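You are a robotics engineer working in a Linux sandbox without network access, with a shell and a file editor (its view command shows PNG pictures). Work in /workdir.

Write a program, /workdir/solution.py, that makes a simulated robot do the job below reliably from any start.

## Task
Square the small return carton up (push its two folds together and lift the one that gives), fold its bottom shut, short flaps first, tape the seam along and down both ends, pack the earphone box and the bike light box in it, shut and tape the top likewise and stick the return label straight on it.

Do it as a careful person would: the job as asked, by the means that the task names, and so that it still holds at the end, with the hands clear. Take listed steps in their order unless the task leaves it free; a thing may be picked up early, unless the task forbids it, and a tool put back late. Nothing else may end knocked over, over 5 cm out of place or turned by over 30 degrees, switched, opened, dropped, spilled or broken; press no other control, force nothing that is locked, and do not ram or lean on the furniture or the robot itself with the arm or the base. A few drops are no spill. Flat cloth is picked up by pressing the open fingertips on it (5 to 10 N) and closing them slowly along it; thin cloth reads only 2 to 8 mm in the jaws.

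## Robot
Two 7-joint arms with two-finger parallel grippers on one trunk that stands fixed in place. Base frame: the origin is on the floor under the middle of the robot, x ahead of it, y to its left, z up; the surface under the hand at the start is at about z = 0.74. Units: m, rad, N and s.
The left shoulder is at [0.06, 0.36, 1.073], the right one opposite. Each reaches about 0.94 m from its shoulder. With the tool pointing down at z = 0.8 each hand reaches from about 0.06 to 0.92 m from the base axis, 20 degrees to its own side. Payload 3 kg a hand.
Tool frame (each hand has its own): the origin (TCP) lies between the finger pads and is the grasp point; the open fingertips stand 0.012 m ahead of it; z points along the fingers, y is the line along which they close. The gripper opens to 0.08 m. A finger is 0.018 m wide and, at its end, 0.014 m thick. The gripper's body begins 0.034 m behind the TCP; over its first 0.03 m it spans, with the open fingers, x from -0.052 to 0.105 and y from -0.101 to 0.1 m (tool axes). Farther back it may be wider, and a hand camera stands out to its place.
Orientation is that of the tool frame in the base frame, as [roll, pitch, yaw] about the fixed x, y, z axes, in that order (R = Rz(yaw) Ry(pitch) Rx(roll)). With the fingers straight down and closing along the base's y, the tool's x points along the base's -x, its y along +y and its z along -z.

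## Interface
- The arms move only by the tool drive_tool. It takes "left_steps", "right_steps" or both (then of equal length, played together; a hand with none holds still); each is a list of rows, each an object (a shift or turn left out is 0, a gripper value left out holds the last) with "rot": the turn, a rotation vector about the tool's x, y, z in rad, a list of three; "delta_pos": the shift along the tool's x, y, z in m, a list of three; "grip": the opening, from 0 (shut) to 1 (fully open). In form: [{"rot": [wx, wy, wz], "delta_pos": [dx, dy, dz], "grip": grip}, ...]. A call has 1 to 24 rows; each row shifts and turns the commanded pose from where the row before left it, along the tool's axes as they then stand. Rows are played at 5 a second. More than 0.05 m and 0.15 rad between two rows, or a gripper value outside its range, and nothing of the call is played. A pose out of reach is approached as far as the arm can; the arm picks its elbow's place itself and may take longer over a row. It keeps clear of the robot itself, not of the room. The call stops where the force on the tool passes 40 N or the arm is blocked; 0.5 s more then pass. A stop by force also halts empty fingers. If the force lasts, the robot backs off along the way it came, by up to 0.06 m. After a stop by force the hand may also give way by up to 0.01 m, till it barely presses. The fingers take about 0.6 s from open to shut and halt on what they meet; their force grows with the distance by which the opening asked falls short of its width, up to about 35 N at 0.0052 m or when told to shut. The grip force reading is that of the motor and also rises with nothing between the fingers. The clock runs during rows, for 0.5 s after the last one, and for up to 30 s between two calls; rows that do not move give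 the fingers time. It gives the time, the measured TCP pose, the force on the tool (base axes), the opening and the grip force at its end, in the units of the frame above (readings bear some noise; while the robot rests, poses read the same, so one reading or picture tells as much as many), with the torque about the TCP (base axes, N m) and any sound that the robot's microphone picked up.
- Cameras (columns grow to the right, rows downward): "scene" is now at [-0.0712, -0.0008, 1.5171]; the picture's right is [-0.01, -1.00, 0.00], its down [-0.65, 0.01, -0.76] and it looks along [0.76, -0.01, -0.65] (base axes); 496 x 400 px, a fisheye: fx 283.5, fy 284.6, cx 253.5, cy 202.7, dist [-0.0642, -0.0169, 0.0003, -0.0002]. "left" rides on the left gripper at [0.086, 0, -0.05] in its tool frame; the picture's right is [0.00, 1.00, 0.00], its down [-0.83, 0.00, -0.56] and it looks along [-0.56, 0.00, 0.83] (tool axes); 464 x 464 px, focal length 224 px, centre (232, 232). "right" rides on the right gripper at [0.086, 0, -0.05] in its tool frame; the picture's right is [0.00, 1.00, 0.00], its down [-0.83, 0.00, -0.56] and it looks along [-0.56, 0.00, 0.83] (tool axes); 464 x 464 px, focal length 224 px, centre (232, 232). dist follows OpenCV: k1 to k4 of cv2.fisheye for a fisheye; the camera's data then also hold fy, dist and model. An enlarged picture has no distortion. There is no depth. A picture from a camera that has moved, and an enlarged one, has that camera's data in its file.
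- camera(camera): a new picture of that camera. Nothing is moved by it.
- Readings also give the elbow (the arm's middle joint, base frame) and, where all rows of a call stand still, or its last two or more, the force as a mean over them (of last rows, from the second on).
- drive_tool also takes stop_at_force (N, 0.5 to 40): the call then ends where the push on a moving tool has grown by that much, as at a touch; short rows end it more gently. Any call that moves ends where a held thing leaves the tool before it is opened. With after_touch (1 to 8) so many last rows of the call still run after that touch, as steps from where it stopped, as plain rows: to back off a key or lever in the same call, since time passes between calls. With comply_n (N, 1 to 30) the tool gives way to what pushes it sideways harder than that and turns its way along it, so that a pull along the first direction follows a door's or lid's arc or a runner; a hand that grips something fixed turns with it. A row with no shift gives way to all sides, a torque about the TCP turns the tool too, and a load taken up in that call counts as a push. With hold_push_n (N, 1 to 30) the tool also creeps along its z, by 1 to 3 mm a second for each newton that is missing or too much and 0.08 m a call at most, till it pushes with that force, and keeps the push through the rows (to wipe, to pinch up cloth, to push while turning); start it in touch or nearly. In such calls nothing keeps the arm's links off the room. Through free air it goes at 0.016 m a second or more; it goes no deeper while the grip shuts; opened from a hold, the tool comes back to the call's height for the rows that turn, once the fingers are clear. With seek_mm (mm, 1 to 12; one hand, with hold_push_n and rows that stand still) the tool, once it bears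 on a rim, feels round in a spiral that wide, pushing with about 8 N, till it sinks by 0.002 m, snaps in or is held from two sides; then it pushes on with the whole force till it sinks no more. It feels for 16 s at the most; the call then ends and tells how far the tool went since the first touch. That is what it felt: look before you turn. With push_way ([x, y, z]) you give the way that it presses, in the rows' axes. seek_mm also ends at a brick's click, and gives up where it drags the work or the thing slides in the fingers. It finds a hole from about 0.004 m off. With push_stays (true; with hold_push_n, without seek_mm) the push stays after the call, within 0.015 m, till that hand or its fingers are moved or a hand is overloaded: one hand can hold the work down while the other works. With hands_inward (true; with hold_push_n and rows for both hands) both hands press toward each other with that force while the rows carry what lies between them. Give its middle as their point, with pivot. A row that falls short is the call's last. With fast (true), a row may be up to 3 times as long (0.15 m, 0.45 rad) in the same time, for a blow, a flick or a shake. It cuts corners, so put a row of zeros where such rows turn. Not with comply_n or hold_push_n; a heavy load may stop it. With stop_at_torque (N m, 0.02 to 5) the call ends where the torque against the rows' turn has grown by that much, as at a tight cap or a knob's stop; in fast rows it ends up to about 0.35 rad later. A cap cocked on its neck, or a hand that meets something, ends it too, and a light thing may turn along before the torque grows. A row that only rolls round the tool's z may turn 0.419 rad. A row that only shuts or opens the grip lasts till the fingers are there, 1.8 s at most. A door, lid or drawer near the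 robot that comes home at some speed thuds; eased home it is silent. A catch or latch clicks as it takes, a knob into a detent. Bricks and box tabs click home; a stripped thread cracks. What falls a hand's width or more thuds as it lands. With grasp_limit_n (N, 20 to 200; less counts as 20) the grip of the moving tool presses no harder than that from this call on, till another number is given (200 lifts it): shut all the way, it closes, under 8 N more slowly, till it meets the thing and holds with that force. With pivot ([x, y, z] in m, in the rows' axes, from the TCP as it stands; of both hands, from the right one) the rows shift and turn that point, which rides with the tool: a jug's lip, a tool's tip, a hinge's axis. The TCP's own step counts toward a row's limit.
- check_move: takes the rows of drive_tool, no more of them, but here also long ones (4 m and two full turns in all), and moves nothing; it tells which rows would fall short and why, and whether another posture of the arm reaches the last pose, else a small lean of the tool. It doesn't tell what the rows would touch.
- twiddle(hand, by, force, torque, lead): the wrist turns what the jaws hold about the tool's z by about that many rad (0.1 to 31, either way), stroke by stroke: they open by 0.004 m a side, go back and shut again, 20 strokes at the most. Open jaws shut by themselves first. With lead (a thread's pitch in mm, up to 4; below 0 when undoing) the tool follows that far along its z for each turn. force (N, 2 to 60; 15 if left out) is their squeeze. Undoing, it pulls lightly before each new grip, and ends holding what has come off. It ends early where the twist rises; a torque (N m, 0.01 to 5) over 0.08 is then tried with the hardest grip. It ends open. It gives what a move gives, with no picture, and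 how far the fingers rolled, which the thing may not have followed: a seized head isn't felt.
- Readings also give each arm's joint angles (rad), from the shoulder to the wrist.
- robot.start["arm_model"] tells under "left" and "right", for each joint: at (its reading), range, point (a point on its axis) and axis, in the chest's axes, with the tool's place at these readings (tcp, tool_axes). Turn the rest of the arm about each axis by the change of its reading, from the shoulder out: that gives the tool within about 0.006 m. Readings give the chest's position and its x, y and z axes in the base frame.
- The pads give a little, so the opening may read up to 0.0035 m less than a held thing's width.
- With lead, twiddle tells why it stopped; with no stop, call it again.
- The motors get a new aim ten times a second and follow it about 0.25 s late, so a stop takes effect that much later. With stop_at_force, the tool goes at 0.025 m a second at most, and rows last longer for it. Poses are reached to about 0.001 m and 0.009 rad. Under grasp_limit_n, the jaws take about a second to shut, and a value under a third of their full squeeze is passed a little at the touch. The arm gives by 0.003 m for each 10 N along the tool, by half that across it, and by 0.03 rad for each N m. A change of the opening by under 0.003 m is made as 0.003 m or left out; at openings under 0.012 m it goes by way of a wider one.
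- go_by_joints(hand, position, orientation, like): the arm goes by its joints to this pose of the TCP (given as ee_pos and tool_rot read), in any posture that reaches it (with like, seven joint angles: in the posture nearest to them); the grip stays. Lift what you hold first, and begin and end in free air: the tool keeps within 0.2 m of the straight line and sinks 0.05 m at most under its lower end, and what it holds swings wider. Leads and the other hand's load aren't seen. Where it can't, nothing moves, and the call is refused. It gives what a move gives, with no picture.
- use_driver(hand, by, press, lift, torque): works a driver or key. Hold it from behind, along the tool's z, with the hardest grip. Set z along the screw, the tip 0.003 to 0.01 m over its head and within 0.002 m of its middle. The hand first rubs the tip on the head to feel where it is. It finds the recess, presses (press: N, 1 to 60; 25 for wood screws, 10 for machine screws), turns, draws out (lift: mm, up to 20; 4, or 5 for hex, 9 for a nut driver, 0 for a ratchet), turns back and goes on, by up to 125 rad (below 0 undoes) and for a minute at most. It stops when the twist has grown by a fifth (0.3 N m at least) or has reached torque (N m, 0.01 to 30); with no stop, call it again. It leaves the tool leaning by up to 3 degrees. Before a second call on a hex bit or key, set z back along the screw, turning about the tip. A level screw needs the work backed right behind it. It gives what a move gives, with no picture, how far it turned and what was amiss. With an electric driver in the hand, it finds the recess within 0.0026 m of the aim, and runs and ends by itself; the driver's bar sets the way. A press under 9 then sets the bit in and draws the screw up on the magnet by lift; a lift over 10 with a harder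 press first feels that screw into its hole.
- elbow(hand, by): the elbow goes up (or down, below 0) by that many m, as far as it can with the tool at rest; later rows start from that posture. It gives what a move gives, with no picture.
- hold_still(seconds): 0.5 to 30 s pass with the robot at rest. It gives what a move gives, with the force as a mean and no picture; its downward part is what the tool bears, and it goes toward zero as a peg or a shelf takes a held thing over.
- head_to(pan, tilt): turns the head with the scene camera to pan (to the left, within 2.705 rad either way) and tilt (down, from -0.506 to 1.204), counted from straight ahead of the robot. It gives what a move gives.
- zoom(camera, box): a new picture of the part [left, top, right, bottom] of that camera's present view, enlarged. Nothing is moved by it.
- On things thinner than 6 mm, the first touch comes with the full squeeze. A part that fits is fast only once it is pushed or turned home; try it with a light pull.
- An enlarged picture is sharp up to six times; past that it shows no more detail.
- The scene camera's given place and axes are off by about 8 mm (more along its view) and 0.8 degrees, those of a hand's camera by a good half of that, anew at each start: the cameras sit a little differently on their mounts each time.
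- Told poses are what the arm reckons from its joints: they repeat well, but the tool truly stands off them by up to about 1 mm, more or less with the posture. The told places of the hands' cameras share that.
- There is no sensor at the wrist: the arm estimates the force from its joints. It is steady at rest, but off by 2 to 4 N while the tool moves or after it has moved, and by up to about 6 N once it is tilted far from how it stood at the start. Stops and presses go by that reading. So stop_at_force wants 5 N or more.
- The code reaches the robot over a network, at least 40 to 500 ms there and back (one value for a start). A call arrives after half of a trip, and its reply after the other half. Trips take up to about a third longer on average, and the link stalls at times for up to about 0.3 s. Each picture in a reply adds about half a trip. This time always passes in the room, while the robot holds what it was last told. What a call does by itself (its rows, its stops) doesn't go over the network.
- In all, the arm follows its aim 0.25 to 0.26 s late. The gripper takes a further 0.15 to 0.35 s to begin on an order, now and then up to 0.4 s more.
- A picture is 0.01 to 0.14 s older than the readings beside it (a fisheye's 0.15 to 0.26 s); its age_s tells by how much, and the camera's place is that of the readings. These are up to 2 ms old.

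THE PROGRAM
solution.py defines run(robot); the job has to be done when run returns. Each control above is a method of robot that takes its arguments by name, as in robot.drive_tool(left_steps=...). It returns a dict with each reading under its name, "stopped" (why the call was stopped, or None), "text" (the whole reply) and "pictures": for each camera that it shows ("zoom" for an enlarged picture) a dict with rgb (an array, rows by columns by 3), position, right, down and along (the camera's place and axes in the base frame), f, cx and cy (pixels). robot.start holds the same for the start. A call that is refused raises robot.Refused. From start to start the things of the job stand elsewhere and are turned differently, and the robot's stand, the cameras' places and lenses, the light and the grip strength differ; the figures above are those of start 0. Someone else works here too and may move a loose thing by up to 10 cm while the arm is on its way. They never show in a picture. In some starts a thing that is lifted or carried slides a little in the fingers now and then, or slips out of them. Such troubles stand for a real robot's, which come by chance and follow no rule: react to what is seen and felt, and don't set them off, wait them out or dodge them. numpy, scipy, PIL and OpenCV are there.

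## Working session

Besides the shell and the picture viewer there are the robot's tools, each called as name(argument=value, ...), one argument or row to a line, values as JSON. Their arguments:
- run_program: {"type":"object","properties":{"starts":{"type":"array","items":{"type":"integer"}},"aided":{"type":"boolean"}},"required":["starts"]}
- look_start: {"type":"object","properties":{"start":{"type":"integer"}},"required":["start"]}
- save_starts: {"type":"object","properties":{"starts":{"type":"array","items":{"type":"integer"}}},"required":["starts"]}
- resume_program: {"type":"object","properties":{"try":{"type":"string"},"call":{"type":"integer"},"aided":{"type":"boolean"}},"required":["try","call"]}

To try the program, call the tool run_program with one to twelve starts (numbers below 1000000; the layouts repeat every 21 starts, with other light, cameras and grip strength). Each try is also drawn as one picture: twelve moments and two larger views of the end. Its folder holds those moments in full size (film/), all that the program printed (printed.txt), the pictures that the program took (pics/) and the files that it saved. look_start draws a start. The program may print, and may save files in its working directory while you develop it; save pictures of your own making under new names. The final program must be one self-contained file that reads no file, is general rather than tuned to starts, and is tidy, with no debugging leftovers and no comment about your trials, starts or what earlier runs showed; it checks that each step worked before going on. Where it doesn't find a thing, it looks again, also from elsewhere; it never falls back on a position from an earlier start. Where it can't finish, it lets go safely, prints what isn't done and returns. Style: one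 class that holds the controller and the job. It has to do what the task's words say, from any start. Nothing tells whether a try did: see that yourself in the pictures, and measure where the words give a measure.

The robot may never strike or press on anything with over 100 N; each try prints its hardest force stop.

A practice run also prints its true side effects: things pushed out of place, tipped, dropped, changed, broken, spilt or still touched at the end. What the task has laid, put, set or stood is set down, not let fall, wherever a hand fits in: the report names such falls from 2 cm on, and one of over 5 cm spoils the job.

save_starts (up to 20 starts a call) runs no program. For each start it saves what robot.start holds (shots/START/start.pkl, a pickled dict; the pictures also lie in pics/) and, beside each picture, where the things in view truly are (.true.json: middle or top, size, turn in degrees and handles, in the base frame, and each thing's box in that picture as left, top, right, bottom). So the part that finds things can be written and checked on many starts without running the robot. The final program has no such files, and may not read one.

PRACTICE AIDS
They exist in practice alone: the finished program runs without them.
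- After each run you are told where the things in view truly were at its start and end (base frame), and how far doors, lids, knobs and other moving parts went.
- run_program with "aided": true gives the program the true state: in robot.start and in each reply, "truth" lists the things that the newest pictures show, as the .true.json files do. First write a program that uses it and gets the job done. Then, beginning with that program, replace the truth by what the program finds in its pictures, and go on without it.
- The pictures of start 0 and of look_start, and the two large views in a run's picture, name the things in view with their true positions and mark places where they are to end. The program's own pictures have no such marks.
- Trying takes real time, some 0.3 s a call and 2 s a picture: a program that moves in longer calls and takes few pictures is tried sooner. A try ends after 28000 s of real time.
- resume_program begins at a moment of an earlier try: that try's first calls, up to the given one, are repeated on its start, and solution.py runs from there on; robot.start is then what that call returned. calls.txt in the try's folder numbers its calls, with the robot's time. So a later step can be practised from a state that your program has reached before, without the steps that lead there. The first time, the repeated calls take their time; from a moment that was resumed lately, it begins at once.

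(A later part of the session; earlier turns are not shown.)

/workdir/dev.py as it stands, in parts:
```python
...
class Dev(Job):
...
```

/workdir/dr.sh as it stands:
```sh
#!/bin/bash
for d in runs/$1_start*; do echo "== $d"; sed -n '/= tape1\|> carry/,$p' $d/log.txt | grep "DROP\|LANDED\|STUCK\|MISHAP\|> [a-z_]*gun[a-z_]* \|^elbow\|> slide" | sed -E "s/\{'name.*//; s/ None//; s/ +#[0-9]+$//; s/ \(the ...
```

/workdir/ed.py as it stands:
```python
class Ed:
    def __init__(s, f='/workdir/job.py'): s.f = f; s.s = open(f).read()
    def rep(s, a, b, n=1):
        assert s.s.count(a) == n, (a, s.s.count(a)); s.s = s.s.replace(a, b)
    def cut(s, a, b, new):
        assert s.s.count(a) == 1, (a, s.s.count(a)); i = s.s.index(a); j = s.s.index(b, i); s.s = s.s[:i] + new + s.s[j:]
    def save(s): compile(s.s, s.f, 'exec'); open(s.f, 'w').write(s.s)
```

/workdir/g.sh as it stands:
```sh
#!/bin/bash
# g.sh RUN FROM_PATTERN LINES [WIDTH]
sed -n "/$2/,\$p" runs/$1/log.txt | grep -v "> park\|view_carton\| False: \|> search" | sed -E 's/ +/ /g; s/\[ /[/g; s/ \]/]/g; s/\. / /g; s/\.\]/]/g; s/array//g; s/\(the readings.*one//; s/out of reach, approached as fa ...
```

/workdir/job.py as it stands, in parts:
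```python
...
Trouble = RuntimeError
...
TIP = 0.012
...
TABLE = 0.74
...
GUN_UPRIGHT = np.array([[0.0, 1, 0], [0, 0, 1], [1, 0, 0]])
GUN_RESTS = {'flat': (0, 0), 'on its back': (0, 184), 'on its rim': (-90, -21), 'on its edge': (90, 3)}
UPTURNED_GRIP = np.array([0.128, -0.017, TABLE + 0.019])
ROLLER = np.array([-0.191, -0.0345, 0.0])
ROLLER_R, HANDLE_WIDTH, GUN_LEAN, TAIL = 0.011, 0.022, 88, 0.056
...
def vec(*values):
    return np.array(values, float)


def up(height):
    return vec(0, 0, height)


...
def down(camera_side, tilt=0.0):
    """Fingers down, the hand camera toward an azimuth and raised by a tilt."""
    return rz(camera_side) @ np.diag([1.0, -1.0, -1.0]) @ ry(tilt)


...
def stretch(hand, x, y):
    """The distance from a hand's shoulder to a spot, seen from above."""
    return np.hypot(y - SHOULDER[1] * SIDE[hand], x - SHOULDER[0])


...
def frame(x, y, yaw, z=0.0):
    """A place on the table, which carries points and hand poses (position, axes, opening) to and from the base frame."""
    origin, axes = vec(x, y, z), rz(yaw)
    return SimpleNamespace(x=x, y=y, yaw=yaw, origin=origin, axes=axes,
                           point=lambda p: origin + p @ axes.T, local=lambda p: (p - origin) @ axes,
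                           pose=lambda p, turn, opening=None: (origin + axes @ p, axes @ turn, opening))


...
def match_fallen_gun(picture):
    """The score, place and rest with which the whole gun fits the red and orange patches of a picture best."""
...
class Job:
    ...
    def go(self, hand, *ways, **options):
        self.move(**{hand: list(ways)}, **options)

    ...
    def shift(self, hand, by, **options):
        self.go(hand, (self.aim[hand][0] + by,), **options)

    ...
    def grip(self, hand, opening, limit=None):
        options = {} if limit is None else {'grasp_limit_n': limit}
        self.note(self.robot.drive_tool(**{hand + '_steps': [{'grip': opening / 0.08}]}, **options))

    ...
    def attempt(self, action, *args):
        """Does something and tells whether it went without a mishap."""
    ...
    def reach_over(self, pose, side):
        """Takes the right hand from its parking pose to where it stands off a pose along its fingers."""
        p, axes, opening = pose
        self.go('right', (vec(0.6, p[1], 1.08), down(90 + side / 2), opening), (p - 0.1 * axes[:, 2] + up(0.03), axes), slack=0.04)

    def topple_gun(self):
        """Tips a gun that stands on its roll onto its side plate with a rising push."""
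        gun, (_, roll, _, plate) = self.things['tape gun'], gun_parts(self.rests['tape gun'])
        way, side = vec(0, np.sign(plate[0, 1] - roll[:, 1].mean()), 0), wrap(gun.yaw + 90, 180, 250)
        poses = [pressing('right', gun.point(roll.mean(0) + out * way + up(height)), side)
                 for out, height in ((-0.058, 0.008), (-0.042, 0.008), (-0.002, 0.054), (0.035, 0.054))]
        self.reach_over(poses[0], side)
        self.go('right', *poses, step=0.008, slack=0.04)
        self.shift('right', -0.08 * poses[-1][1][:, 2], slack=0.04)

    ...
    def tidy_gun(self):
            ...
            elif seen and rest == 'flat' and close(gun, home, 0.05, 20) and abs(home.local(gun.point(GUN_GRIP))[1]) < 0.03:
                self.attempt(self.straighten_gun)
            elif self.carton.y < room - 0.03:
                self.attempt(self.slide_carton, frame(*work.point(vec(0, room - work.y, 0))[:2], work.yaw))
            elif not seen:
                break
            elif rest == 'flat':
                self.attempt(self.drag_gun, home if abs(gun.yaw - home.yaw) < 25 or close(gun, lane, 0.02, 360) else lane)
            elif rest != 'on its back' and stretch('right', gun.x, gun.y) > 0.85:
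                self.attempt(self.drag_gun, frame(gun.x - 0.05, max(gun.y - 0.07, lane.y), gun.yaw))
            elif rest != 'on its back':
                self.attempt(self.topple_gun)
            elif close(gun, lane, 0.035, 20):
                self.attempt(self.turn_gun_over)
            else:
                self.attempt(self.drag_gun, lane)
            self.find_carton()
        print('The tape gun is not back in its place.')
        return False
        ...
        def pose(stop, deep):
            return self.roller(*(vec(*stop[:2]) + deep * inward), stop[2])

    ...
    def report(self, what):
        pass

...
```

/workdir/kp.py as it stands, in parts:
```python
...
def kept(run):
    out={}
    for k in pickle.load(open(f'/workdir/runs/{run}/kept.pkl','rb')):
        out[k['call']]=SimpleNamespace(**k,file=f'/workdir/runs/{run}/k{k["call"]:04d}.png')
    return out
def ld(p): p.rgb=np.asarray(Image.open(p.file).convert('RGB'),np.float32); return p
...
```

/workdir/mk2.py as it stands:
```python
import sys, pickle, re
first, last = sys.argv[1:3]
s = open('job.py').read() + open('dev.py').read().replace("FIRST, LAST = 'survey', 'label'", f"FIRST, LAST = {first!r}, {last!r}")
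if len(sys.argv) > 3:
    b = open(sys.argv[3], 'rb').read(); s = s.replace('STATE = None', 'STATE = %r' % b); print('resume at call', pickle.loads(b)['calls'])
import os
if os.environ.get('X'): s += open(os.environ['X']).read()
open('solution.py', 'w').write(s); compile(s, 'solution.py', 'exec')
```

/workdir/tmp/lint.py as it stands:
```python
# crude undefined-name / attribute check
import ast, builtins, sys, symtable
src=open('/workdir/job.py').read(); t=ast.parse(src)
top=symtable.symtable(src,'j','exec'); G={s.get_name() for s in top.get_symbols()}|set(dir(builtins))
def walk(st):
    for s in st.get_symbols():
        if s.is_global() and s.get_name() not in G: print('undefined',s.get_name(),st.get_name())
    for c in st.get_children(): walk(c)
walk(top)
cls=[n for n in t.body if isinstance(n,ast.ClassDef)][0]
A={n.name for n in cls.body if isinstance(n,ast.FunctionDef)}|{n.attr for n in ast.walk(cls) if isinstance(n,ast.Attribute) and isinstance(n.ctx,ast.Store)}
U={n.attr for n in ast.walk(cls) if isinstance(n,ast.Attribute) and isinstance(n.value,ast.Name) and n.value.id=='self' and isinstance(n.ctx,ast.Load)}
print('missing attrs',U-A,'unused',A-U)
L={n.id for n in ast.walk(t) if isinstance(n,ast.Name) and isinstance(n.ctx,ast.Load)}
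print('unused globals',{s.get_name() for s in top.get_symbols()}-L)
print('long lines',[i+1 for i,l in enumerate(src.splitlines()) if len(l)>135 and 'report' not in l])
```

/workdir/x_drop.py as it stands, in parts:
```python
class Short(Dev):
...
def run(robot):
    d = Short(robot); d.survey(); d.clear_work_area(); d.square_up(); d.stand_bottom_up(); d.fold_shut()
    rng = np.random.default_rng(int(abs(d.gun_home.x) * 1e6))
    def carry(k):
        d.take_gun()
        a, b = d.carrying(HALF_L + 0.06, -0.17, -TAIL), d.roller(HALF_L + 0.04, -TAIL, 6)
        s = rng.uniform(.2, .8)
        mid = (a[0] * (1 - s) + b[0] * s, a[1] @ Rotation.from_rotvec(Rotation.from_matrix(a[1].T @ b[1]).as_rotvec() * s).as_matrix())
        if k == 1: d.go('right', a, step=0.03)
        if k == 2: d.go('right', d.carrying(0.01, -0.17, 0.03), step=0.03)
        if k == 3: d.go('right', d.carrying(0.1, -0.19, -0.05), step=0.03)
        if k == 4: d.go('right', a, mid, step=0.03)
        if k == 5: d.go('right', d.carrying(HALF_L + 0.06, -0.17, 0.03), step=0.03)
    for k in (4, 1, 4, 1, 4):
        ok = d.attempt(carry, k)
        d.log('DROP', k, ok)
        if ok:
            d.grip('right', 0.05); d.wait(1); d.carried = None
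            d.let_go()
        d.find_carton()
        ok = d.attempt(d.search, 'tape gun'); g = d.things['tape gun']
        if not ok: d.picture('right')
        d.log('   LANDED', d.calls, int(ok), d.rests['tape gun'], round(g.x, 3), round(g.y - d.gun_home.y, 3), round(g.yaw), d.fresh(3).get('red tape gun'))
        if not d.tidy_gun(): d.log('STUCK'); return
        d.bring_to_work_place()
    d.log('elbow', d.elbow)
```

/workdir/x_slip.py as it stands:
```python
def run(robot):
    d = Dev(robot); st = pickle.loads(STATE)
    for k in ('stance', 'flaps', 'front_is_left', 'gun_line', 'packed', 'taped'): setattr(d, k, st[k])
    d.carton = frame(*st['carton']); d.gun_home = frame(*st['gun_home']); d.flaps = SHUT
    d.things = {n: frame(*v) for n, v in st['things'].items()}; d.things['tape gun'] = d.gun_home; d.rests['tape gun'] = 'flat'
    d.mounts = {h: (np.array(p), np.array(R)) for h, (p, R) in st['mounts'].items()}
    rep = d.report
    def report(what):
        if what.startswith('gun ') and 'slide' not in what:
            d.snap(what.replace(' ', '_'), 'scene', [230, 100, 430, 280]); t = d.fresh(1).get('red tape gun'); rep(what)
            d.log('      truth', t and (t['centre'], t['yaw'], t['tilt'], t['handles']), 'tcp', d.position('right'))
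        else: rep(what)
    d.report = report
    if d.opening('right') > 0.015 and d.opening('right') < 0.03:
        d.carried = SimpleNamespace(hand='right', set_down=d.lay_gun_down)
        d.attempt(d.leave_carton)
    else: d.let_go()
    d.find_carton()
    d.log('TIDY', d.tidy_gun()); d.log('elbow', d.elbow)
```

View /workdir/tmp/a.png

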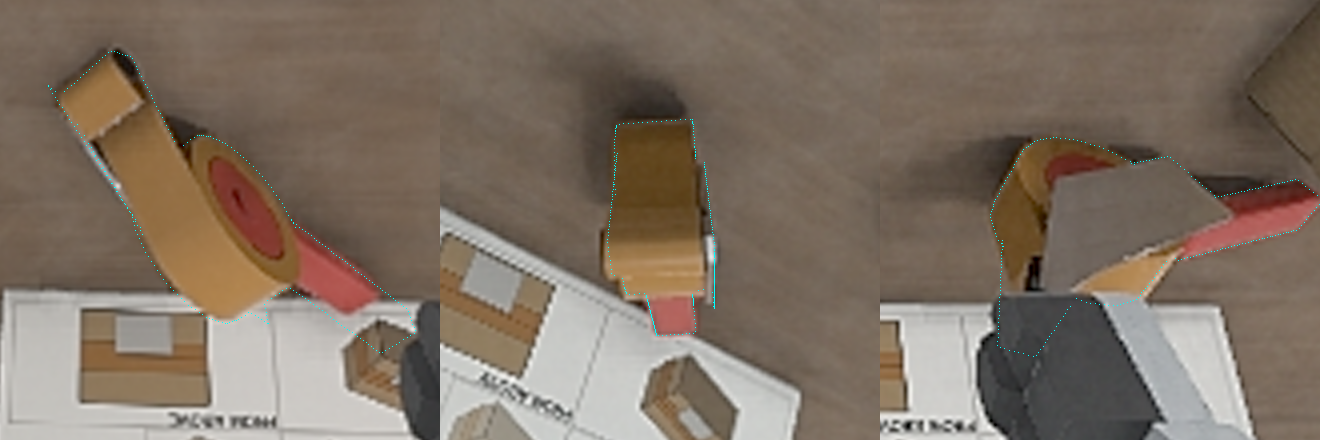

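```bash
cd /workdir && python3 - <<'E'
import sys; sys.path.insert(0,'/workdir')
from kp import *
import job
K=kept('077_start16')
for pitch in (3,-3,-7,-11):
    job.GUN_RESTS['on its edge']=(90,pitch)
    print(pitch,[(round(m[0],2),np.round(np.array(m[1])*[1000,1000,1]),m[2]) for m in [match_fallen_gun(ld(K[c])) for c in (223,275)]])
E
python3 - <<'E'
import sys; sys.path.insert(0,'/workdir')
from ed import Ed
e=Ed()
e.rep("'on its edge': (90, 3)","'on its edge': (90, -7)")
e.rep("""            elif rest != 'on its back' and stretch('right', gun.x, gun.y) > 0.85:
                self.attempt(self.drag_gun, frame(gun.x - 0.05, max(gun.y - 0.07, lane.y), gun.yaw))
""","""            elif rest == 'on its rim' and stretch('right', gun.x, gun.y) > 0.85 and abs(gun.yaw) > 75:
                self.attempt(self.draw_gun_by_head)
""")
e.rep("""    def topple_gun(self):
""",'''    def draw_gun_by_head(self):
        """Takes a gun that stands on its roll by its raised head and draws it nearer."""
        gun = self.things['tape gun']
        p, axes, _ = grip = gun.pose(RAISED_HEAD, down(0), 0.08)
        self.reach_over(grip, gun.yaw % 360)
        self.go('right', grip, step=0.01, rest=1, slack=0.02)
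        self.grip('right', 0.0, limit=30)
        self.report('gun gripped by its head')
        self.go('right', (vec(0.69, max(p[1] - 0.1, self.gun_home.y), p[2]), axes), step=0.012, rest=1)
        self.grip('right', 0.08)
        self.shift('right', up(0.08))

    def topple_gun(self):
''')
e.rep("ROLLER = np.array","RAISED_HEAD = np.array([0.115, 0.028, TABLE + 0.135])\nROLLER = np.array")
e.save()
s=open('/workdir/x_drop.py').read()
s=s.replace("d = Short(robot)","d = Dev(robot)").replace("(4, 1, 4, 1, 4)","(4, 4, 1, 4)")
open('/workdir/x_drop.py','w').write(s)
E
cd /workdir; X=x_drop.py python3 mk2.py survey label && python3 tmp/lint.py; grep -h "overbent\|pinned" runs/07[567]_*/log.txt | sed -E 's/.*\] (pinned|overbent):.* r e/\1 /; s/ +/ /g' | paste - - | head -24
```

```text
3 [(np.float64(1.11), array([ 882., -186.,  229.]), 'on its edge'), (np.float64(1.08), array([ 896., -195.,  237.]), 'on its edge')]
-3 [(np.float64(1.22), array([ 891., -187.,  227.]), 'on its edge'), (np.float64(1.2), array([ 907., -198.,  234.]), 'on its edge')]
-7 [(np.float64(1.29), array([ 896., -189.,  225.]), 'on its edge'), (np.float64(1.27), array([ 912., -199.,  232.]), 'on its edge')]
-11 [(np.float64(1.24), array([ 882., -196.,  222.]), 'on its edge'), (np.float64(1.21), array([ 898., -206.,  229.]), 'on its edge')]
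missing attrs set() unused {'__init__', 'set_down', 'run'}
unused globals {'run'}
long lines []
pinned [0.5 0.8 7.1] F[-2. -5. 11.] w54.9	overbent [0.2 0.1 4.3] F[-0. -5. 6.] w55.2
pinned [0.5 0.3 7. ] F[-3. -2. 12.] w55.0	pinned [0.4 1.4 6.7] F[-2. -2. 13.] w54.6
overbent [ 0.7 -0.1 4.2] F[ 1. -3. 7.] w54.6	pinned [0.2 0.8 6.5] F[-3. -5. 11.] w54.9
overbent [ 0.2 -0.1 3.5] F[ 3. -3. 5.] w54.9	pinned [0.3 0.9 7. ] F[ 1. -3. 11.] w55.2
overbent [-0.2 -0.3 4.4] F[-2. -5. 6.] w54.9	pinned [0.3 1.5 7.2] F[-6. -4. 9.] w54.6
overbent [0.5 0.8 4.4] F[-2. -6. 5.] w54.6	pinned [0.4 0.9 7. ] F[-4. -2. 11.] w55.0
overbent [ 0. -0.2 4. ] F[-2. -3. 8.] w55.0	pinned [0.4 0.2 5.8] F[-2. 0. 9.] w54.6
overbent [ 0.8 -0.5 4.3] F[-1. -2. 7.] w54.8	pinned [0.4 0.5 6.9] F[-2. -1. 16.] w55.0
overbent [ 0.6 -0.5 4. ] F[ 0. -1. 8.] w55.0	pinned [0.2 1. 6.8] F[-2. -3. 12.] w54.6
overbent [ 0.5 -0.4 4. ] F[-0. -4. 8.] w54.6	pinned [0.7 1. 6.4] F[-2. -5. 9.] w54.9
overbent [0.4 1.2 3.7] F[ 0. -3. 5.] w54.6	pinned [-0. 1.1 6.4] F[-2. -2. 10.] w54.9
overbent [-0.3 0.5 3.7] F[ 0. -5. 6.] w55.1	pinned [1.2 1.6 6.7] F[-2. -3. 11.] w54.7
overbent [1.6 0.3 3.6] F[ 0. -3. 6.] w54.7	pinned [0.8 0.6 6.5] F[ 0. -2. 10.] w54.9
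overbent [0.6 0.1 3.9] F[ 1. -3. 5.] w55.1	pinned [0.4 0.7 7.3] F[-1. -2. 12.] w54.9
overbent [ 0.3 -0.4 4.3] F[-2. -5. 7.] w54.9	pinned [ 0.2 -0.1 7.1] F[-2. -3. 11.] w54.9
overbent [ 1. -1.1 4.4] F[-2. -5. 7.] w54.9	pinned [0.5 0.6 6.6] F[-4. -0. 13.] w55.2
overbent [ 1.5 -0.2 4. ] F[ 1. -5. 10.] w55.2	pinned [1.1 0.2 6.9] F[-2. 0. 12.] w55.2
overbent [ 1.1 -0.2 4.1] F[-1. -1. 8.] w55.0	pinned [0.8 0.9 6.8] F[ 0. -1. 12.] w55.0
overbent [ 0.7 -0.9 4. ] F[-1. -3. 10.] w55.0	pinned [ 0.7 -0.1 6. ] F[-2. -0. 11.] w55.0
overbent [ 0.7 -0.9 4. ] F[-0. -1. 7.] w55.0	pinned [ 0.9 -0.3 6.5] F[-3. -3. 11.] w54.7
pinned [0.8 0.3 6.6] F[-1. -1. 11.] w55.1	overbent [ 0.8 -1.4 3.8] F[-1. -3. 8.] w54.7
```

```bash
cd /workdir && grep -l "push_folds_together', 'go', 'move'" runs/*/log.txt; for r in 075_start13 077_start9; do grep -B14 -A12 -m1 "passed its limit" runs/$r/text.txt | grep "###\|stopped\|right.*force\|right.*pos\|right.*joint\|right.*torque" | cut -c1-420; done
```

```text
runs/075_start13/log.txt
runs/077_start9/log.txt
right_ee_pos: [0.6564, 0.0936, 0.8644]
right_ft_force: [-2.0, -0.1, 0.0]
right_mean force: [-5.08, -5.9, 21.73]
right_torque: [-0.03, -0.19, 0.13]
right_finger_force: 0.1
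right_joint angles: [0.614, 0.871, 0.051, 1.283, -0.045, 0.988, -0.895]
right joints allow a turn about the tool's z of: [3.316, -2.967]
stopped in row 14 (right hand): the force on the tool passed its limit at 40 N (the readings are from after the stop); the commanded pose is now the measured one
### 77 drive_tool {'right_steps': 1} 
right_ee_pos: [0.6564, 0.0936, 0.8647]
right_ee_pos: [0.6568, 0.0927, 0.8639]
right_ft_force: [-0.6, 0.0, 1.4]
right_mean force: [-4.73, -10.52, 28.81]
right_torque: [-0.11, -0.03, -0.04]
right_finger_force: 0.1
right_joint angles: [0.702, 0.871, -0.075, 1.285, 0.073, 0.984, -0.956]
right joints allow a turn about the tool's z of: [3.316, -2.967]
stopped in row 14 (right hand): the force on the tool passed its limit at 40 N (the readings are from after the stop); the commanded pose is now the measured one
### 80 drive_tool {'right_steps': 1} 
right_ee_pos: [0.6567, 0.0926, 0.8642]
```

run_program(
  starts=[3,16,12,1],
  aided=true,
)

```text
start 3: the program ran to its end; ended at 1238 s after 626 calls; force stops 1, the hardest at 49 N; side effects: none; picture: runs/078_start3/film.png
truly, at the start (base frame, m): earphone box middle [0.612, 0.407, 0.757], turned 27.0 degrees; small return carton inside top [0.653, 0.105, 0.818], turned -90.0 degrees; bike light box middle [0.892, 0.083, 0.76], turned -93.0 degrees; return label middle [0.738, -0.425, 0.815], turned -90.0 degrees; red tape gun middle [0.719, -0.262, 0.769], turned 0.0 degrees; small return carton back bottom flap middle [0.609, -0.045, 0.751], turned to 0.0 degrees (shut 90.0, open 0.0); small return carton back wall middle [0.695, -0.045, 0.751], turned to 178.0 degrees (shut 90.0, open 0.0); small return carton left bottom flap middle [0.613, 0.14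, 0.748], turned to 0.0 degrees (shut 90.0, open 0.0); small return carton back top flap middle [0.781, -0.045, 0.751], turned to 0.0 degrees (shut 90.0, open 0.0); small return carton front bottom flap middle [0.609, 0.105, 0.742], turned to 0.0 degrees (shut 90.0, open 0.0); label feeder middle [0.771, -0.425, 0.777], turned -90.0 degrees; small return carton left wall middle [0.695, 0.14, 0.748], turned to 2.0 degrees (shut 90.0, open 0.0); small return carton left top flap middle [0.777, 0.14, 0.748], turned to 0.0 degrees (shut 90.0, open 0.0); small return carton front top flap middle [0.781, 0.105, 0.742], turned to 0.0 degrees (shut 90.0, open 0.0)
truly, at the end (base frame, m): small return carton middle [0.666, 0.073, 0.864], turned 162.0 degrees; earphone box middle [0.631, 0.445, 0.757], turned 0.0 degrees; bike light box middle [0.76, 0.446, 0.76], turned 0.0 degrees; return label middle [0.738, -0.425, 0.815], turned -90.0 degrees; small return carton back bottom flap middle [0.623, -0.043, 0.935], turned to 52.5 degrees (shut 90.0, open 0.0); small return carton front bottom flap middle [0.657, 0.044, 0.935], turned to 52.5 degrees (shut 90.0, open 0.0); small return carton right bottom flap middle [0.569, 0.022, 0.909], turned to 88.7 degrees (shut 90.0, open 0.0); small return carton back wall middle [0.613, -0.071, 0.864], turned to 92.4 degrees (shut 90.0, open 0.0); small return carton right wall middle [0.534, 0.035, 0.864], turned to 87.6 degrees (shut 90.0, open 0.0); small return carton left bottom flap middle [0.71, -0.021, 0.909], turned to 88.7 degrees (shut 90.0, open 0.0); small return carton right top flap middle [0.534, 0.035, 0.782], turned to 0.0 degrees (shut 90.0, open 0.0); small return carton back top flap middle [0.614, -0.071, 0.778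], turned to 0.6 degrees (shut 90.0, open 0.0); small return carton front top flap middle [0.666, 0.072, 0.778], turned to 0.9 degrees (shut 90.0, open 0.0)
truly, parts that move: small return carton back bottom flap turns from 90 (shut) to 0 (open) degrees: 0 at the start, -2.1 to 90 on the way, 52.5 at the end; small return carton back wall turns from 90 (shut) to 0 (open) degrees: 178 at the start, 45 to 178 on the way, 92.4 at the end; small return carton left bottom flap turns from 90 (shut) to 0 (open) degrees: 0 at the start, -0.1 to 121.1 on the way, 88.7 at the end; small return carton back top flap turns from 90 (shut) to 0 (open) degrees: 0 at the start, 0 to 0.8 on the way, 0.6 at the end; small return carton front bottom flap turns from 90 (shut) to 0 (open) degrees: 0 at the start, -1.4 to 90 on the way, 52.5 at the end; small return carton left wall turns from 90 (shut) to 0 (open) degrees: 2 at the start, 2 to 135 on the way, 87.6 at the end; small return carton left top flap turns from 90 (shut) to 0 (open) degrees: 0 at the start, 0 to 2.1 on the way, 1.4 at the end; small return carton front top flap turns from 90 (shut) to 0 (open) degrees: 0 at the start, -0.2 to 1.7 on the way, 0.9 at the end
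Mishap: stopped in row 8 (left hand): the force on the tool passed its limit at 49 N (the readings are from after the stop); the commanded pose is now the measured one

start 16: the program ran to its end; ended at 1392 s after 604 calls; force stops 0; side effects: none; picture: runs/078_start16/film.png
truly, at the start (base frame, m): small return carton middle [0.658, 0.023, 0.742], turned -71.0 degrees; earphone box middle [0.874, 0.115, 0.757], turned 29.0 degrees; small return carton inside top [0.618, 0.01, 0.818], turned -71.0 degrees; bike light box middle [0.725, 0.267, 0.76], turned 105.0 degrees; return label middle [0.627, -0.506, 0.815], turned -86.0 degrees; small return carton back bottom flap middle [0.624, -0.146, 0.751], turned to 0.0 degrees (shut 90.0, open 0.0); red tape gun middle [0.752, -0.32, 0.769], turned -4.0 degrees; small return carton back wall middle [0.706, -0.119, 0.751], turned to 178.0 degrees (shut 90.0, open 0.0); label feeder middle [0.66, -0.503, 0.777], turned -86.0 degrees; small return carton front bottom flap middle [0.576, -0.005, 0.742], turned to 0.0 degrees (shut 90.0, open 0.0); small return carton back top flap middle [0.788, -0.091, 0.751], turned to 0.0 degrees (shut 90.0, open 0.0); small return carton left bottom flap middle [0.568, 0.03, 0.748], turned to 0.0 degrees (shut 90.0, open 0.0); small return carton left top flap middle [0.724, 0.083, 0.748], turned to 0.0 degrees (shut 90.0, open 0.0); small return carton left wall middle [0.646, 0.057, 0.748], turned to 2.0 degrees (shut 90.0, open 0.0)
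truly, at the end (base frame, m): small return carton middle [0.642, 0.08, 0.864], turned 162.0 degrees; earphone box middle [0.759, 0.448, 0.757], turned 0.0 degrees; bike light box middle [0.628, 0.459, 0.76], turned -177.0 degrees; return label middle [0.627, -0.506, 0.815], turned -86.0 degrees; small return carton back bottom flap middle [0.601, -0.036, 0.935], turned to 52.5 degrees (shut 90.0, open 0.0); small return carton front bottom flap middle [0.633, 0.052, 0.935], turned to 52.4 degrees (shut 90.0, open 0.0); small return carton right bottom flap middle [0.547, 0.03, 0.909], turned to 88.2 degrees (shut 90.0, open 0.0); small return carton back wall middle [0.591, -0.065, 0.864], turned to 91.5 degrees (shut 90.0, open 0.0); small return carton right wall middle [0.51, 0.042, 0.864], turned to 88.5 degrees (shut 90.0, open 0.0); small return carton left bottom flap middle [0.687, -0.014, 0.909], turned to 88.2 degrees (shut 90.0, open 0.0); small return carton back top flap middle [0.592, -0.064, 0.778], turned to 0.6 degrees (shut 90.0, open 0.0); small return carton front top flap middle [0.642, 0.08, 0.778], turned to 0.6 degrees (shut 90.0, open 0.0); small return carton right top flap middle [0.511, 0.043, 0.782], turned to 0.0 degrees (shut 90.0, open 0.0)
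truly, parts that move: small return carton back bottom flap turns from 90 (shut) to 0 (open) degrees: 0 at the start, -2.2 to 90 on the way, 52.5 at the end; small return carton back wall turns from 90 (shut) to 0 (open) degrees: 178 at the start, 45 to 178 on the way, 91.5 at the end; small return carton front bottom flap turns from 90 (shut) to 0 (open) degrees: 0 at the start, -1.1 to 90 on the way, 52.4 at the end; small return carton back top flap turns from 90 (shut) to 0 (open) degrees: 0 at the start, -0.1 to 0.6 on the way, 0.6 at the end; small return carton left bottom flap turns from 90 (shut) to 0 (open) degrees: 0 at the start, -0.2 to 120.1 on the way, 88.2 at the end; small return carton left top flap turns from 90 (shut) to 0 (open) degrees: 0 at the start, 0 to 1.5 on the way, 1.4 at the end; small return carton left wall turns from 90 (shut) to 0 (open) degrees: 2 at the start, 2 to 135 on the way, 88.5 at the end; small return carton front top flap turns from 90 (shut) to 0 (open) degrees: 0 at the start, 0 to 2 on the way, 0.6 at the end

start 12: the program ran to its end; ended at 1054 s after 451 calls; force stops 0; side effects: none; picture: runs/078_start12/film.png
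truly, at the start (base frame, m): small return carton middle [0.695, 0.155, 0.742], turned -90.0 degrees; earphone box middle [0.696, 0.408, 0.757], turned 88.0 degrees; small return carton inside top [0.653, 0.155, 0.818], turned -90.0 degrees; bike light box middle [0.895, 0.309, 0.76], turned 0.0 degrees; return label middle [0.738, -0.375, 0.815], turned -90.0 degrees; red tape gun middle [0.719, -0.212, 0.769], turned 0.0 degrees; small return carton right bottom flap middle [0.613, -0.03, 0.744], turned to -0.0 degrees (shut 90.0, open 0.0); small return carton back bottom flap middle [0.609, 0.005, 0.751], turned to 0.0 degrees (shut 90.0, open 0.0); small return carton right wall middle [0.695, -0.03, 0.744], turned to 2.0 degrees (shut 90.0, open 0.0); small return carton back wall middle [0.695, 0.005, 0.751], turned to 178.0 degrees (shut 90.0, open 0.0); small return carton left bottom flap middle [0.613, 0.19, 0.748], turned to 0.0 degrees (shut 90.0, open 0.0); label feeder middle [0.771, -0.375, 0.777], turned -90.0 degrees; small return carton left wall middle [0.695, 0.19, 0.748], turned to 2.0 degrees (shut 90.0, open 0.0); small return carton front bottom flap middle [0.609, 0.155, 0.742], turned to 0.0 degrees (shut 90.0, open 0.0); small return carton back top flap middle [0.781, 0.005, 0.751], turned to 0.0 degrees (shut 90.0, open 0.0); small return carton left top flap middle [0.777, 0.19, 0.748], turned to 0.0 degrees (shut 90.0, open 0.0)
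truly, at the end (base frame, m): small return carton middle [0.694, 0.285, 0.864], turned 165.0 degrees; earphone box middle [0.63, 0.467, 0.757], turned 180.0 degrees; bike light box middle [0.76, 0.467, 0.76], turned -1.0 degrees; return label middle [0.738, -0.375, 0.815], turned -90.0 degrees; small return carton front bottom flap middle [0.686, 0.256, 0.936], turned to 52.1 degrees (shut 90.0, open 0.0); small return carton right bottom flap middle [0.599, 0.229, 0.909], turned to 88.7 degrees (shut 90.0, open 0.0); small return carton back bottom flap middle [0.656, 0.167, 0.936], turned to 51.8 degrees (shut 90.0, open 0.0); small return carton right wall middle [0.563, 0.241, 0.864], turned to 87.4 degrees (shut 90.0, open 0.0); small return carton left bottom flap middle [0.743, 0.194, 0.909], turned to 88.8 degrees (shut 90.0, open 0.0); small return carton back wall middle [0.648, 0.138, 0.864], turned to 92.6 degrees (shut 90.0, open 0.0); small return carton left wall middle [0.779, 0.182, 0.864], turned to 87.4 degrees (shut 90.0, open 0.0); small return carton right top flap middle [0.563, 0.241, 0.782], turned to 0.0 degrees (shut 90.0, open 0.0); small return carton front top flap middle [0.694, 0.284, 0.778], turned to 0.9 degrees (shut 90.0, open 0.0)
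truly, parts that move: small return carton right bottom flap turns from 90 (shut) to 0 (open) degrees: -0 at the start, -0.2 to 116.1 on the way, 88.7 at the end; small return carton back bottom flap turns from 90 (shut) to 0 (open) degrees: 0 at the start, -2.5 to 89.5 on the way, 51.8 at the end; small return carton right wall turns from 90 (shut) to 0 (open) degrees: 2 at the start, 2 to 92.6 on the way, 87.4 at the end; small return carton back wall turns from 90 (shut) to 0 (open) degrees: 178 at the start, 45 to 178 on the way, 92.6 at the end; small return carton left bottom flap turns from 90 (shut) to 0 (open) degrees: 0 at the start, 0 to 122.4 on the way, 88.8 at the end; small return carton left wall turns from 90 (shut) to 0 (open) degrees: 2 at the start, 2 to 135 on the way, 87.4 at the end; small return carton front bottom flap turns from 90 (shut) to 0 (open) degrees: 0 at the start, -1.6 to 89.8 on the way, 52.1 at the end; small return carton back top flap turns from 90 (shut) to 0 (open) degrees: 0 at the start, -0.4 to 0.3 on the way, -0.1 at the end
Mishap: the right hand cannot reach its aim
Mishap: the right hand cannot reach its aim
Mishap: the right hand cannot reach its aim
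Mishap: the right hand cannot reach its aim
Mishap: the right hand cannot reach its aim
Mishap: the right hand cannot reach its aim
Mishap: the right hand cannot reach its aim
The tape gun is not back in its place.

start 1: the program ran to its end; ended at 766 s after 362 calls; force stops 0; side effects: none; picture: runs/078_start1/film.png
truly, at the start (base frame, m): small return carton middle [0.658, 0.227, 0.742], turned -62.0 degrees; earphone box middle [0.612, 0.441, 0.757], turned 65.0 degrees; small return carton inside top [0.621, 0.207, 0.818], turned -62.0 degrees; bike light box middle [0.643, 0.555, 0.76], turned -48.0 degrees; return label middle [0.635, -0.325, 0.815], turned -113.0 degrees; small return carton back bottom flap middle [0.653, 0.055, 0.751], turned to 0.0 degrees (shut 90.0, open 0.0); small return carton left bottom flap middle [0.569, 0.219, 0.748], turned to 0.0 degrees (shut 90.0, open 0.0); small return carton left wall middle [0.642, 0.258, 0.748], turned to 2.0 degrees (shut 90.0, open 0.0); small return carton front bottom flap middle [0.582, 0.187, 0.742], turned to 0.0 degrees (shut 90.0, open 0.0); small return carton back wall middle [0.729, 0.095, 0.751], turned to 178.0 degrees (shut 90.0, open 0.0); small return carton left top flap middle [0.714, 0.297, 0.748], turned to 0.0 degrees (shut 90.0, open 0.0); small return carton back top flap middle [0.805, 0.136, 0.751], turned to 0.0 degrees (shut 90.0, open 0.0); small return carton front top flap middle [0.734, 0.268, 0.742], turned to 0.0 degrees (shut 90.0, open 0.0)
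truly, at the end (base frame, m): small return carton middle [0.678, 0.302, 0.864], turned 167.0 degrees; earphone box middle [0.759, 0.498, 0.757], turned 0.0 degrees; bike light box middle [0.643, 0.555, 0.76], turned -48.0 degrees; return label middle [0.635, -0.325, 0.815], turned -113.0 degrees; small return carton front bottom flap middle [0.672, 0.272, 0.936], turned to 51.3 degrees (shut 90.0, open 0.0); small return carton right bottom flap middle [0.586, 0.242, 0.909], turned to 88.7 degrees (shut 90.0, open 0.0); small return carton back bottom flap middle [0.644, 0.182, 0.936], turned to 50.9 degrees (shut 90.0, open 0.0); small return carton right wall middle [0.549, 0.252, 0.864], turned to 87.5 degrees (shut 90.0, open 0.0); small return carton left bottom flap middle [0.73, 0.212, 0.909], turned to 88.7 degrees (shut 90.0, open 0.0); small return carton back wall middle [0.638, 0.153, 0.864], turned to 92.5 degrees (shut 90.0, open 0.0); small return carton right top flap middle [0.549, 0.253, 0.782], turned to 0.0 degrees (shut 90.0, open 0.0); small return carton front top flap middle [0.678, 0.301, 0.778], turned to 1.3 degrees (shut 90.0, open 0.0); label feeder middle [0.665, -0.338, 0.777], turned -113.0 degrees
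truly, parts that move: small return carton back bottom flap turns from 90 (shut) to 0 (open) degrees: 0 at the start, -2.2 to 88.4 on the way, 50.9 at the end; small return carton left bottom flap turns from 90 (shut) to 0 (open) degrees: 0 at the start, -0.1 to 121.4 on the way, 88.7 at the end; small return carton left wall turns from 90 (shut) to 0 (open) degrees: 2 at the start, 2 to 135 on the way, 87.5 at the end; small return carton front bottom flap turns from 90 (shut) to 0 (open) degrees: 0 at the start, 0 to 88.9 on the way, 51.3 at the end; small return carton back wall turns from 90 (shut) to 0 (open) degrees: 178 at the start, 45 to 178 on the way, 92.5 at the end; small return carton left top flap turns from 90 (shut) to 0 (open) degrees: 0 at the start, 0 to 0 on the way, -0 at the end; small return carton back top flap turns from 90 (shut) to 0 (open) degrees: 0 at the start, -0.3 to 0.3 on the way, 0.2 at the end; small return carton front top flap turns from 90 (shut) to 0 (open) degrees: 0 at the start, 0 to 2.2 on the way, 1.3 at the end
Mishap: stopped in row 6 (right hand): the held thing left the tool; the commanded pose is now the measured one
Mishap: the right hand cannot reach its aim
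Mishap: the right hand cannot reach its aim
Mishap: the right hand cannot reach its aim
Mishap: the right hand cannot reach its aim
Mishap: the right hand cannot reach its aim
Mishap: the right hand cannot reach its aim
Mishap: the right hand cannot reach its aim
Mishap: the right hand cannot reach its aim
Mishap: the right hand cannot reach its aim
Mishap: the right hand cannot reach its aim
Mishap: the right hand cannot reach its aim
The tape gun is not back in its place.
```

```bash
cd /workdir && ./dr.sh 078 | sed 's/!! MISHAP the right hand cannot reach its aim \[drag_gun, go, move\]/OOR/g' | cut -c1-500
```

```text
== runs/078_start1
!! MISHAP stopped in row 6 (right hand): the held thing left the tool [carry, go, move];
DROP 4 False;LANDED 157 1 on its back 0.954 0.181 141;slide_carton;drag_gun;OOR;drag_gun;OOR;drag_gun;OOR;drag_gun;OOR;drag_gun;OOR;drag_gun;OOR;drag_gun;OOR;drag_gun;OOR;drag_gun;OOR;drag_gun;OOR;drag_gun;OOR;STUCK;
== runs/078_start12

DROP 4 True;LANDED 238 1 on its back 0.962 0.149 102;slide_carton;drag_gun;drag_gun;drag_gun;drag_gun;OOR;drag_gun;OOR;drag_gun;OOR;slide_carton;drag_gun;OOR;drag_gun;OOR;drag_gun;OOR;drag_gun;OOR;STUCK;
== runs/078_start16

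DROP 4 True;LANDED 188 1 on its back 0.885 0.169 60;slide_carton;drag_gun;turn_gun_over;drag_gun;slide_carton;
DROP 4 True;LANDED 287 1 on its back 0.947 0.272 79;slide_carton;drag_gun;drag_gun;turn_gun_over;drag_gun;slide_carton;
DROP 1 True;LANDED 410 1 on its back 0.794 0.202 82;slide_carton;drag_gun;turn_gun_over;drag_gun;slide_carton;
DROP 4 True;LANDED 513 1 on its rim 0.728 0.302 -99;slide_carton;topple_gun;drag_gun;straighten_gun;slide_carton;elbow (-0.4271, 491);
== runs/078_start3

DROP 4 True;LANDED 203 1 on its back 0.889 0.183 54;slide_carton;drag_gun;turn_gun_over;straighten_gun;slide_carton;
DROP 4 True;LANDED 318 1 on its rim 0.854 0.194 -172;slide_carton;draw_gun_by_head;topple_gun;drag_gun;drag_gun;straighten_gun;slide_carton;
DROP 1 True;LANDED 456 1 on its back 0.809 0.126 86;slide_carton;drag_gun;turn_gun_over;straighten_gun;slide_carton;
DROP 4 True;LANDED 557 1 flat 0.833 0.239 180;slide_carton;drag_gun;drag_gun;slide_carton;elbow (-0.4121, 124);
```

```bash
cd /workdir && ./g.sh 078_start12 "LANDED" 70 190 | grep "see\|gun \|topple\|!!" | sed -E 's/ l e\[[^w]*w[0-9.]+//' | head -20; echo; ./g.sh 078_start16 "LANDED 287" 30 190 | grep "see\|gun \|topple\|!!" | sed -E 's/ l e\[[^w]*w[0-9.]+//' | head -10;  ./g.sh 078_start3 "= *clear\|draw_box" 6
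```

```text
[558 #240] see tape gun 0.36 0.24 back: (0.961 -0.034 101.9)
[593 #255] see tape gun 0.36 0.24 back: (0.961 -0.034 101.8)
 > drag_gun #255
 !! 259 right hand OOR: row 3 (row 3: the arm is stretched; short by 0.005 m and 0.0 rad)
[607 #259] gun pressed: r e[0 0 0] F[-3 -2 1] w55.0
[616 #261] gun drawn: r e[-0.8 1.7 0.2] F[-1 -1 -0] w55.0
[635 #271] see tape gun 0.35 0.23 back: (0.967 -0.029 99.4)
 > drag_gun #271
 !! 274 right hand OOR: row 6 (row 6: the arm is stretched; short by 0.009 m and 0.0 rad)
 !! 275 right hand OOR: row 2 (row 2: the arm is stretched; short by 0.005 m and 0.0 rad)
[648 #275] gun pressed: r e[0 0 0] F[-3 -3 0] w55.0
[656 #277] gun drawn: r e[-0.4 1.2 0.7] F[-1 -1 -0] w55.0
[674 #287] see tape gun 0.35 0.20 back: (0.974 -0.023 95.9)
 > drag_gun #287
 !! 290 right hand OOR: row 6 (row 6: the arm is stretched; short by 0.017 m and 0.0 rad)
 !! 291 right hand OOR: row 2 (row 2: the arm is stretched; short by 0.006 m and 0.0 rad)
[689 #291] gun pressed: r e[0 0 0] F[-2 -2 1] w55.0
[697 #293] gun drawn: r e[-0.3 -0.3 0.1] F[-1 -1 0] w55.0
[717 #303] see tape gun 0.29 0.28 back: (0.984 -0.017 91.5)
 > drag_gun #303

[661 #289] see tape gun 0.18 0.21 back: (0.948 -0.039 78.6)
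[697 #306] see tape gun 0.34 0.22 back: (0.962 -0.035 77.2)
 > drag_gun #307
[713 #311] gun pressed: r e[1.3 0.6 9.3] F[-1 -2 14] w55.9
[722 #313] gun drawn: r e[-0.2 -0.4 0.1] F[1 -0 -0] w55.0
[743 #325] see tape gun 0.31 0.22 back: (0.937 -0.068 69.8)
 > drag_gun #326
[759 #330] gun pressed: r e[1.6 0.5 12.9] F[4 1 19] w55.2
[768 #332] gun drawn: r e[1.7 1.9 6.6] F[2 6 12] w54.3
[788 #342] see tape gun 0.19 0.36 back: (0.687 -0.296 -7.0) d[-5.6 -1.2] -0.0 tilt 176 z 0.767
 > draw_box_nearer ('bike light box',) #55
[78 #58] see bike light box 0.57 1.00 flat: (0.890 0.083 176.7) d[2 0.1] 0.3 tilt 0 z 0.76
[83 #60] box pressed: l e[-0 0.3 1.9] F[0 2 2] w0.0
[88 #61] box drawn: l e[-0.4 -0.1 -0.1] F[-0 -0 0] w0.0
[99 #66] see bike light box 0.50 0.88 flat: (0.840 0.200 10.7) d[-1.4 -3.9] 0.3 tilt 0 z 0.76
 > move_box ('bike light box',) #67
```

```bash
cd /workdir && grep -B7 -A3 "MISHAP stop" runs/078_start3/log.txt | cut -c1-200; python3 - <<'E'
import sys; sys.path.insert(0,'/workdir')
from ed import Ed
e=Ed()
e.rep("""        start = frame(x - np.clip(stretch('right', x, y) - 0.89, 0, 0.028), y, side)
        end = frame(goal_x, goal_y, min(side + turn, 392))
""","""        off_middle = np.interp(stretch('right', x, y), [0.89, 0.918, 0.938, 1.0], [0, 0.028, 0.028, 0.09])
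        if off_middle > 0.055:
            raise Trouble('the tape gun lies out of reach')
        start, end = frame(x - off_middle, y, side), frame(goal_x, goal_y, min(side + turn, 392))
""")
e.rep("return tip - TIP * axes[:, 2], axes, 0.055","return tip - TIP * axes[:, 2], axes, np.interp(off_middle, [0.028, 0.04], [0.055, 0.012])")
e.save()
E
```

```text
[16 #17] see label 0.86 0.98 flat: (0.740 -0.423 0.4) d[-1.7 -1.8] -0.4 tilt 0 z 0.815
[21 #20] see earphone box 0.57 1.00 flat: (0.611 0.411 117.2) d[ 1.5 -3.6] -0.2 tilt 0 z 0.757
[23 #22] see bike light box 0.52 0.84 flat: (0.889 0.087 176.7) d[ 3.4 -4.3] 0.3 tilt 0 z 0.76
[24 #24] see earphone box 0.57 0.93 flat: (0.611 0.411 117.2) d[ 1.1 -3.6] -0.2 tilt 0 z 0.757
  > move_box ('earphone box',) #24
[31 #27] see earphone box 0.75 1.00 flat: (0.613 0.406 117.3) d[-0.6  0.5] -0.3 tilt 0 z 0.757
   !! 28 stopped in row 8 (left hand): the force on the tool passed its limit at 49 N (the readings are from after the stop); the commanded pose is now the measured one
   !! MISHAP stopped in row 8 (left hand): the force on the tool passed its limit at 49 N (the readings are from after the stop); the commanded pose is now the measured one ['move_box', 'take_box', 'g
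[42 #34] see earphone box 0.55 1.00 flat: (0.569 0.341 117.5) d[ 1.  -2.4] -0.5 tilt 0 z 0.757
  > move_box ('earphone box',) #35
[49 #38] see earphone box 0.65 1.00 flat: (0.571 0.338 117.5) d[-0.8  0.8] -0.5 tilt 0 z 0.757
```

```bash
cd /workdir && python3 - <<'E'
import sys; sys.path.insert(0,'/workdir')
from ed import Ed
e=Ed()
e.rep("self.go('left', (p - 0.045 * axes[:, 2], axes), (p, axes), step=0.02, rest=1)","self.go('left', (p - 0.045 * axes[:, 2], axes), (p, axes), step=0.02, rest=1, stop_at_force=15)")
e.save()
E
cp job.py tmp/job_079.py; python3 mk2.py survey label; python3 tmp/lint.py
```

```text
missing attrs set() unused {'set_down', '__init__', 'run'}
unused globals {'run'}
long lines []
```

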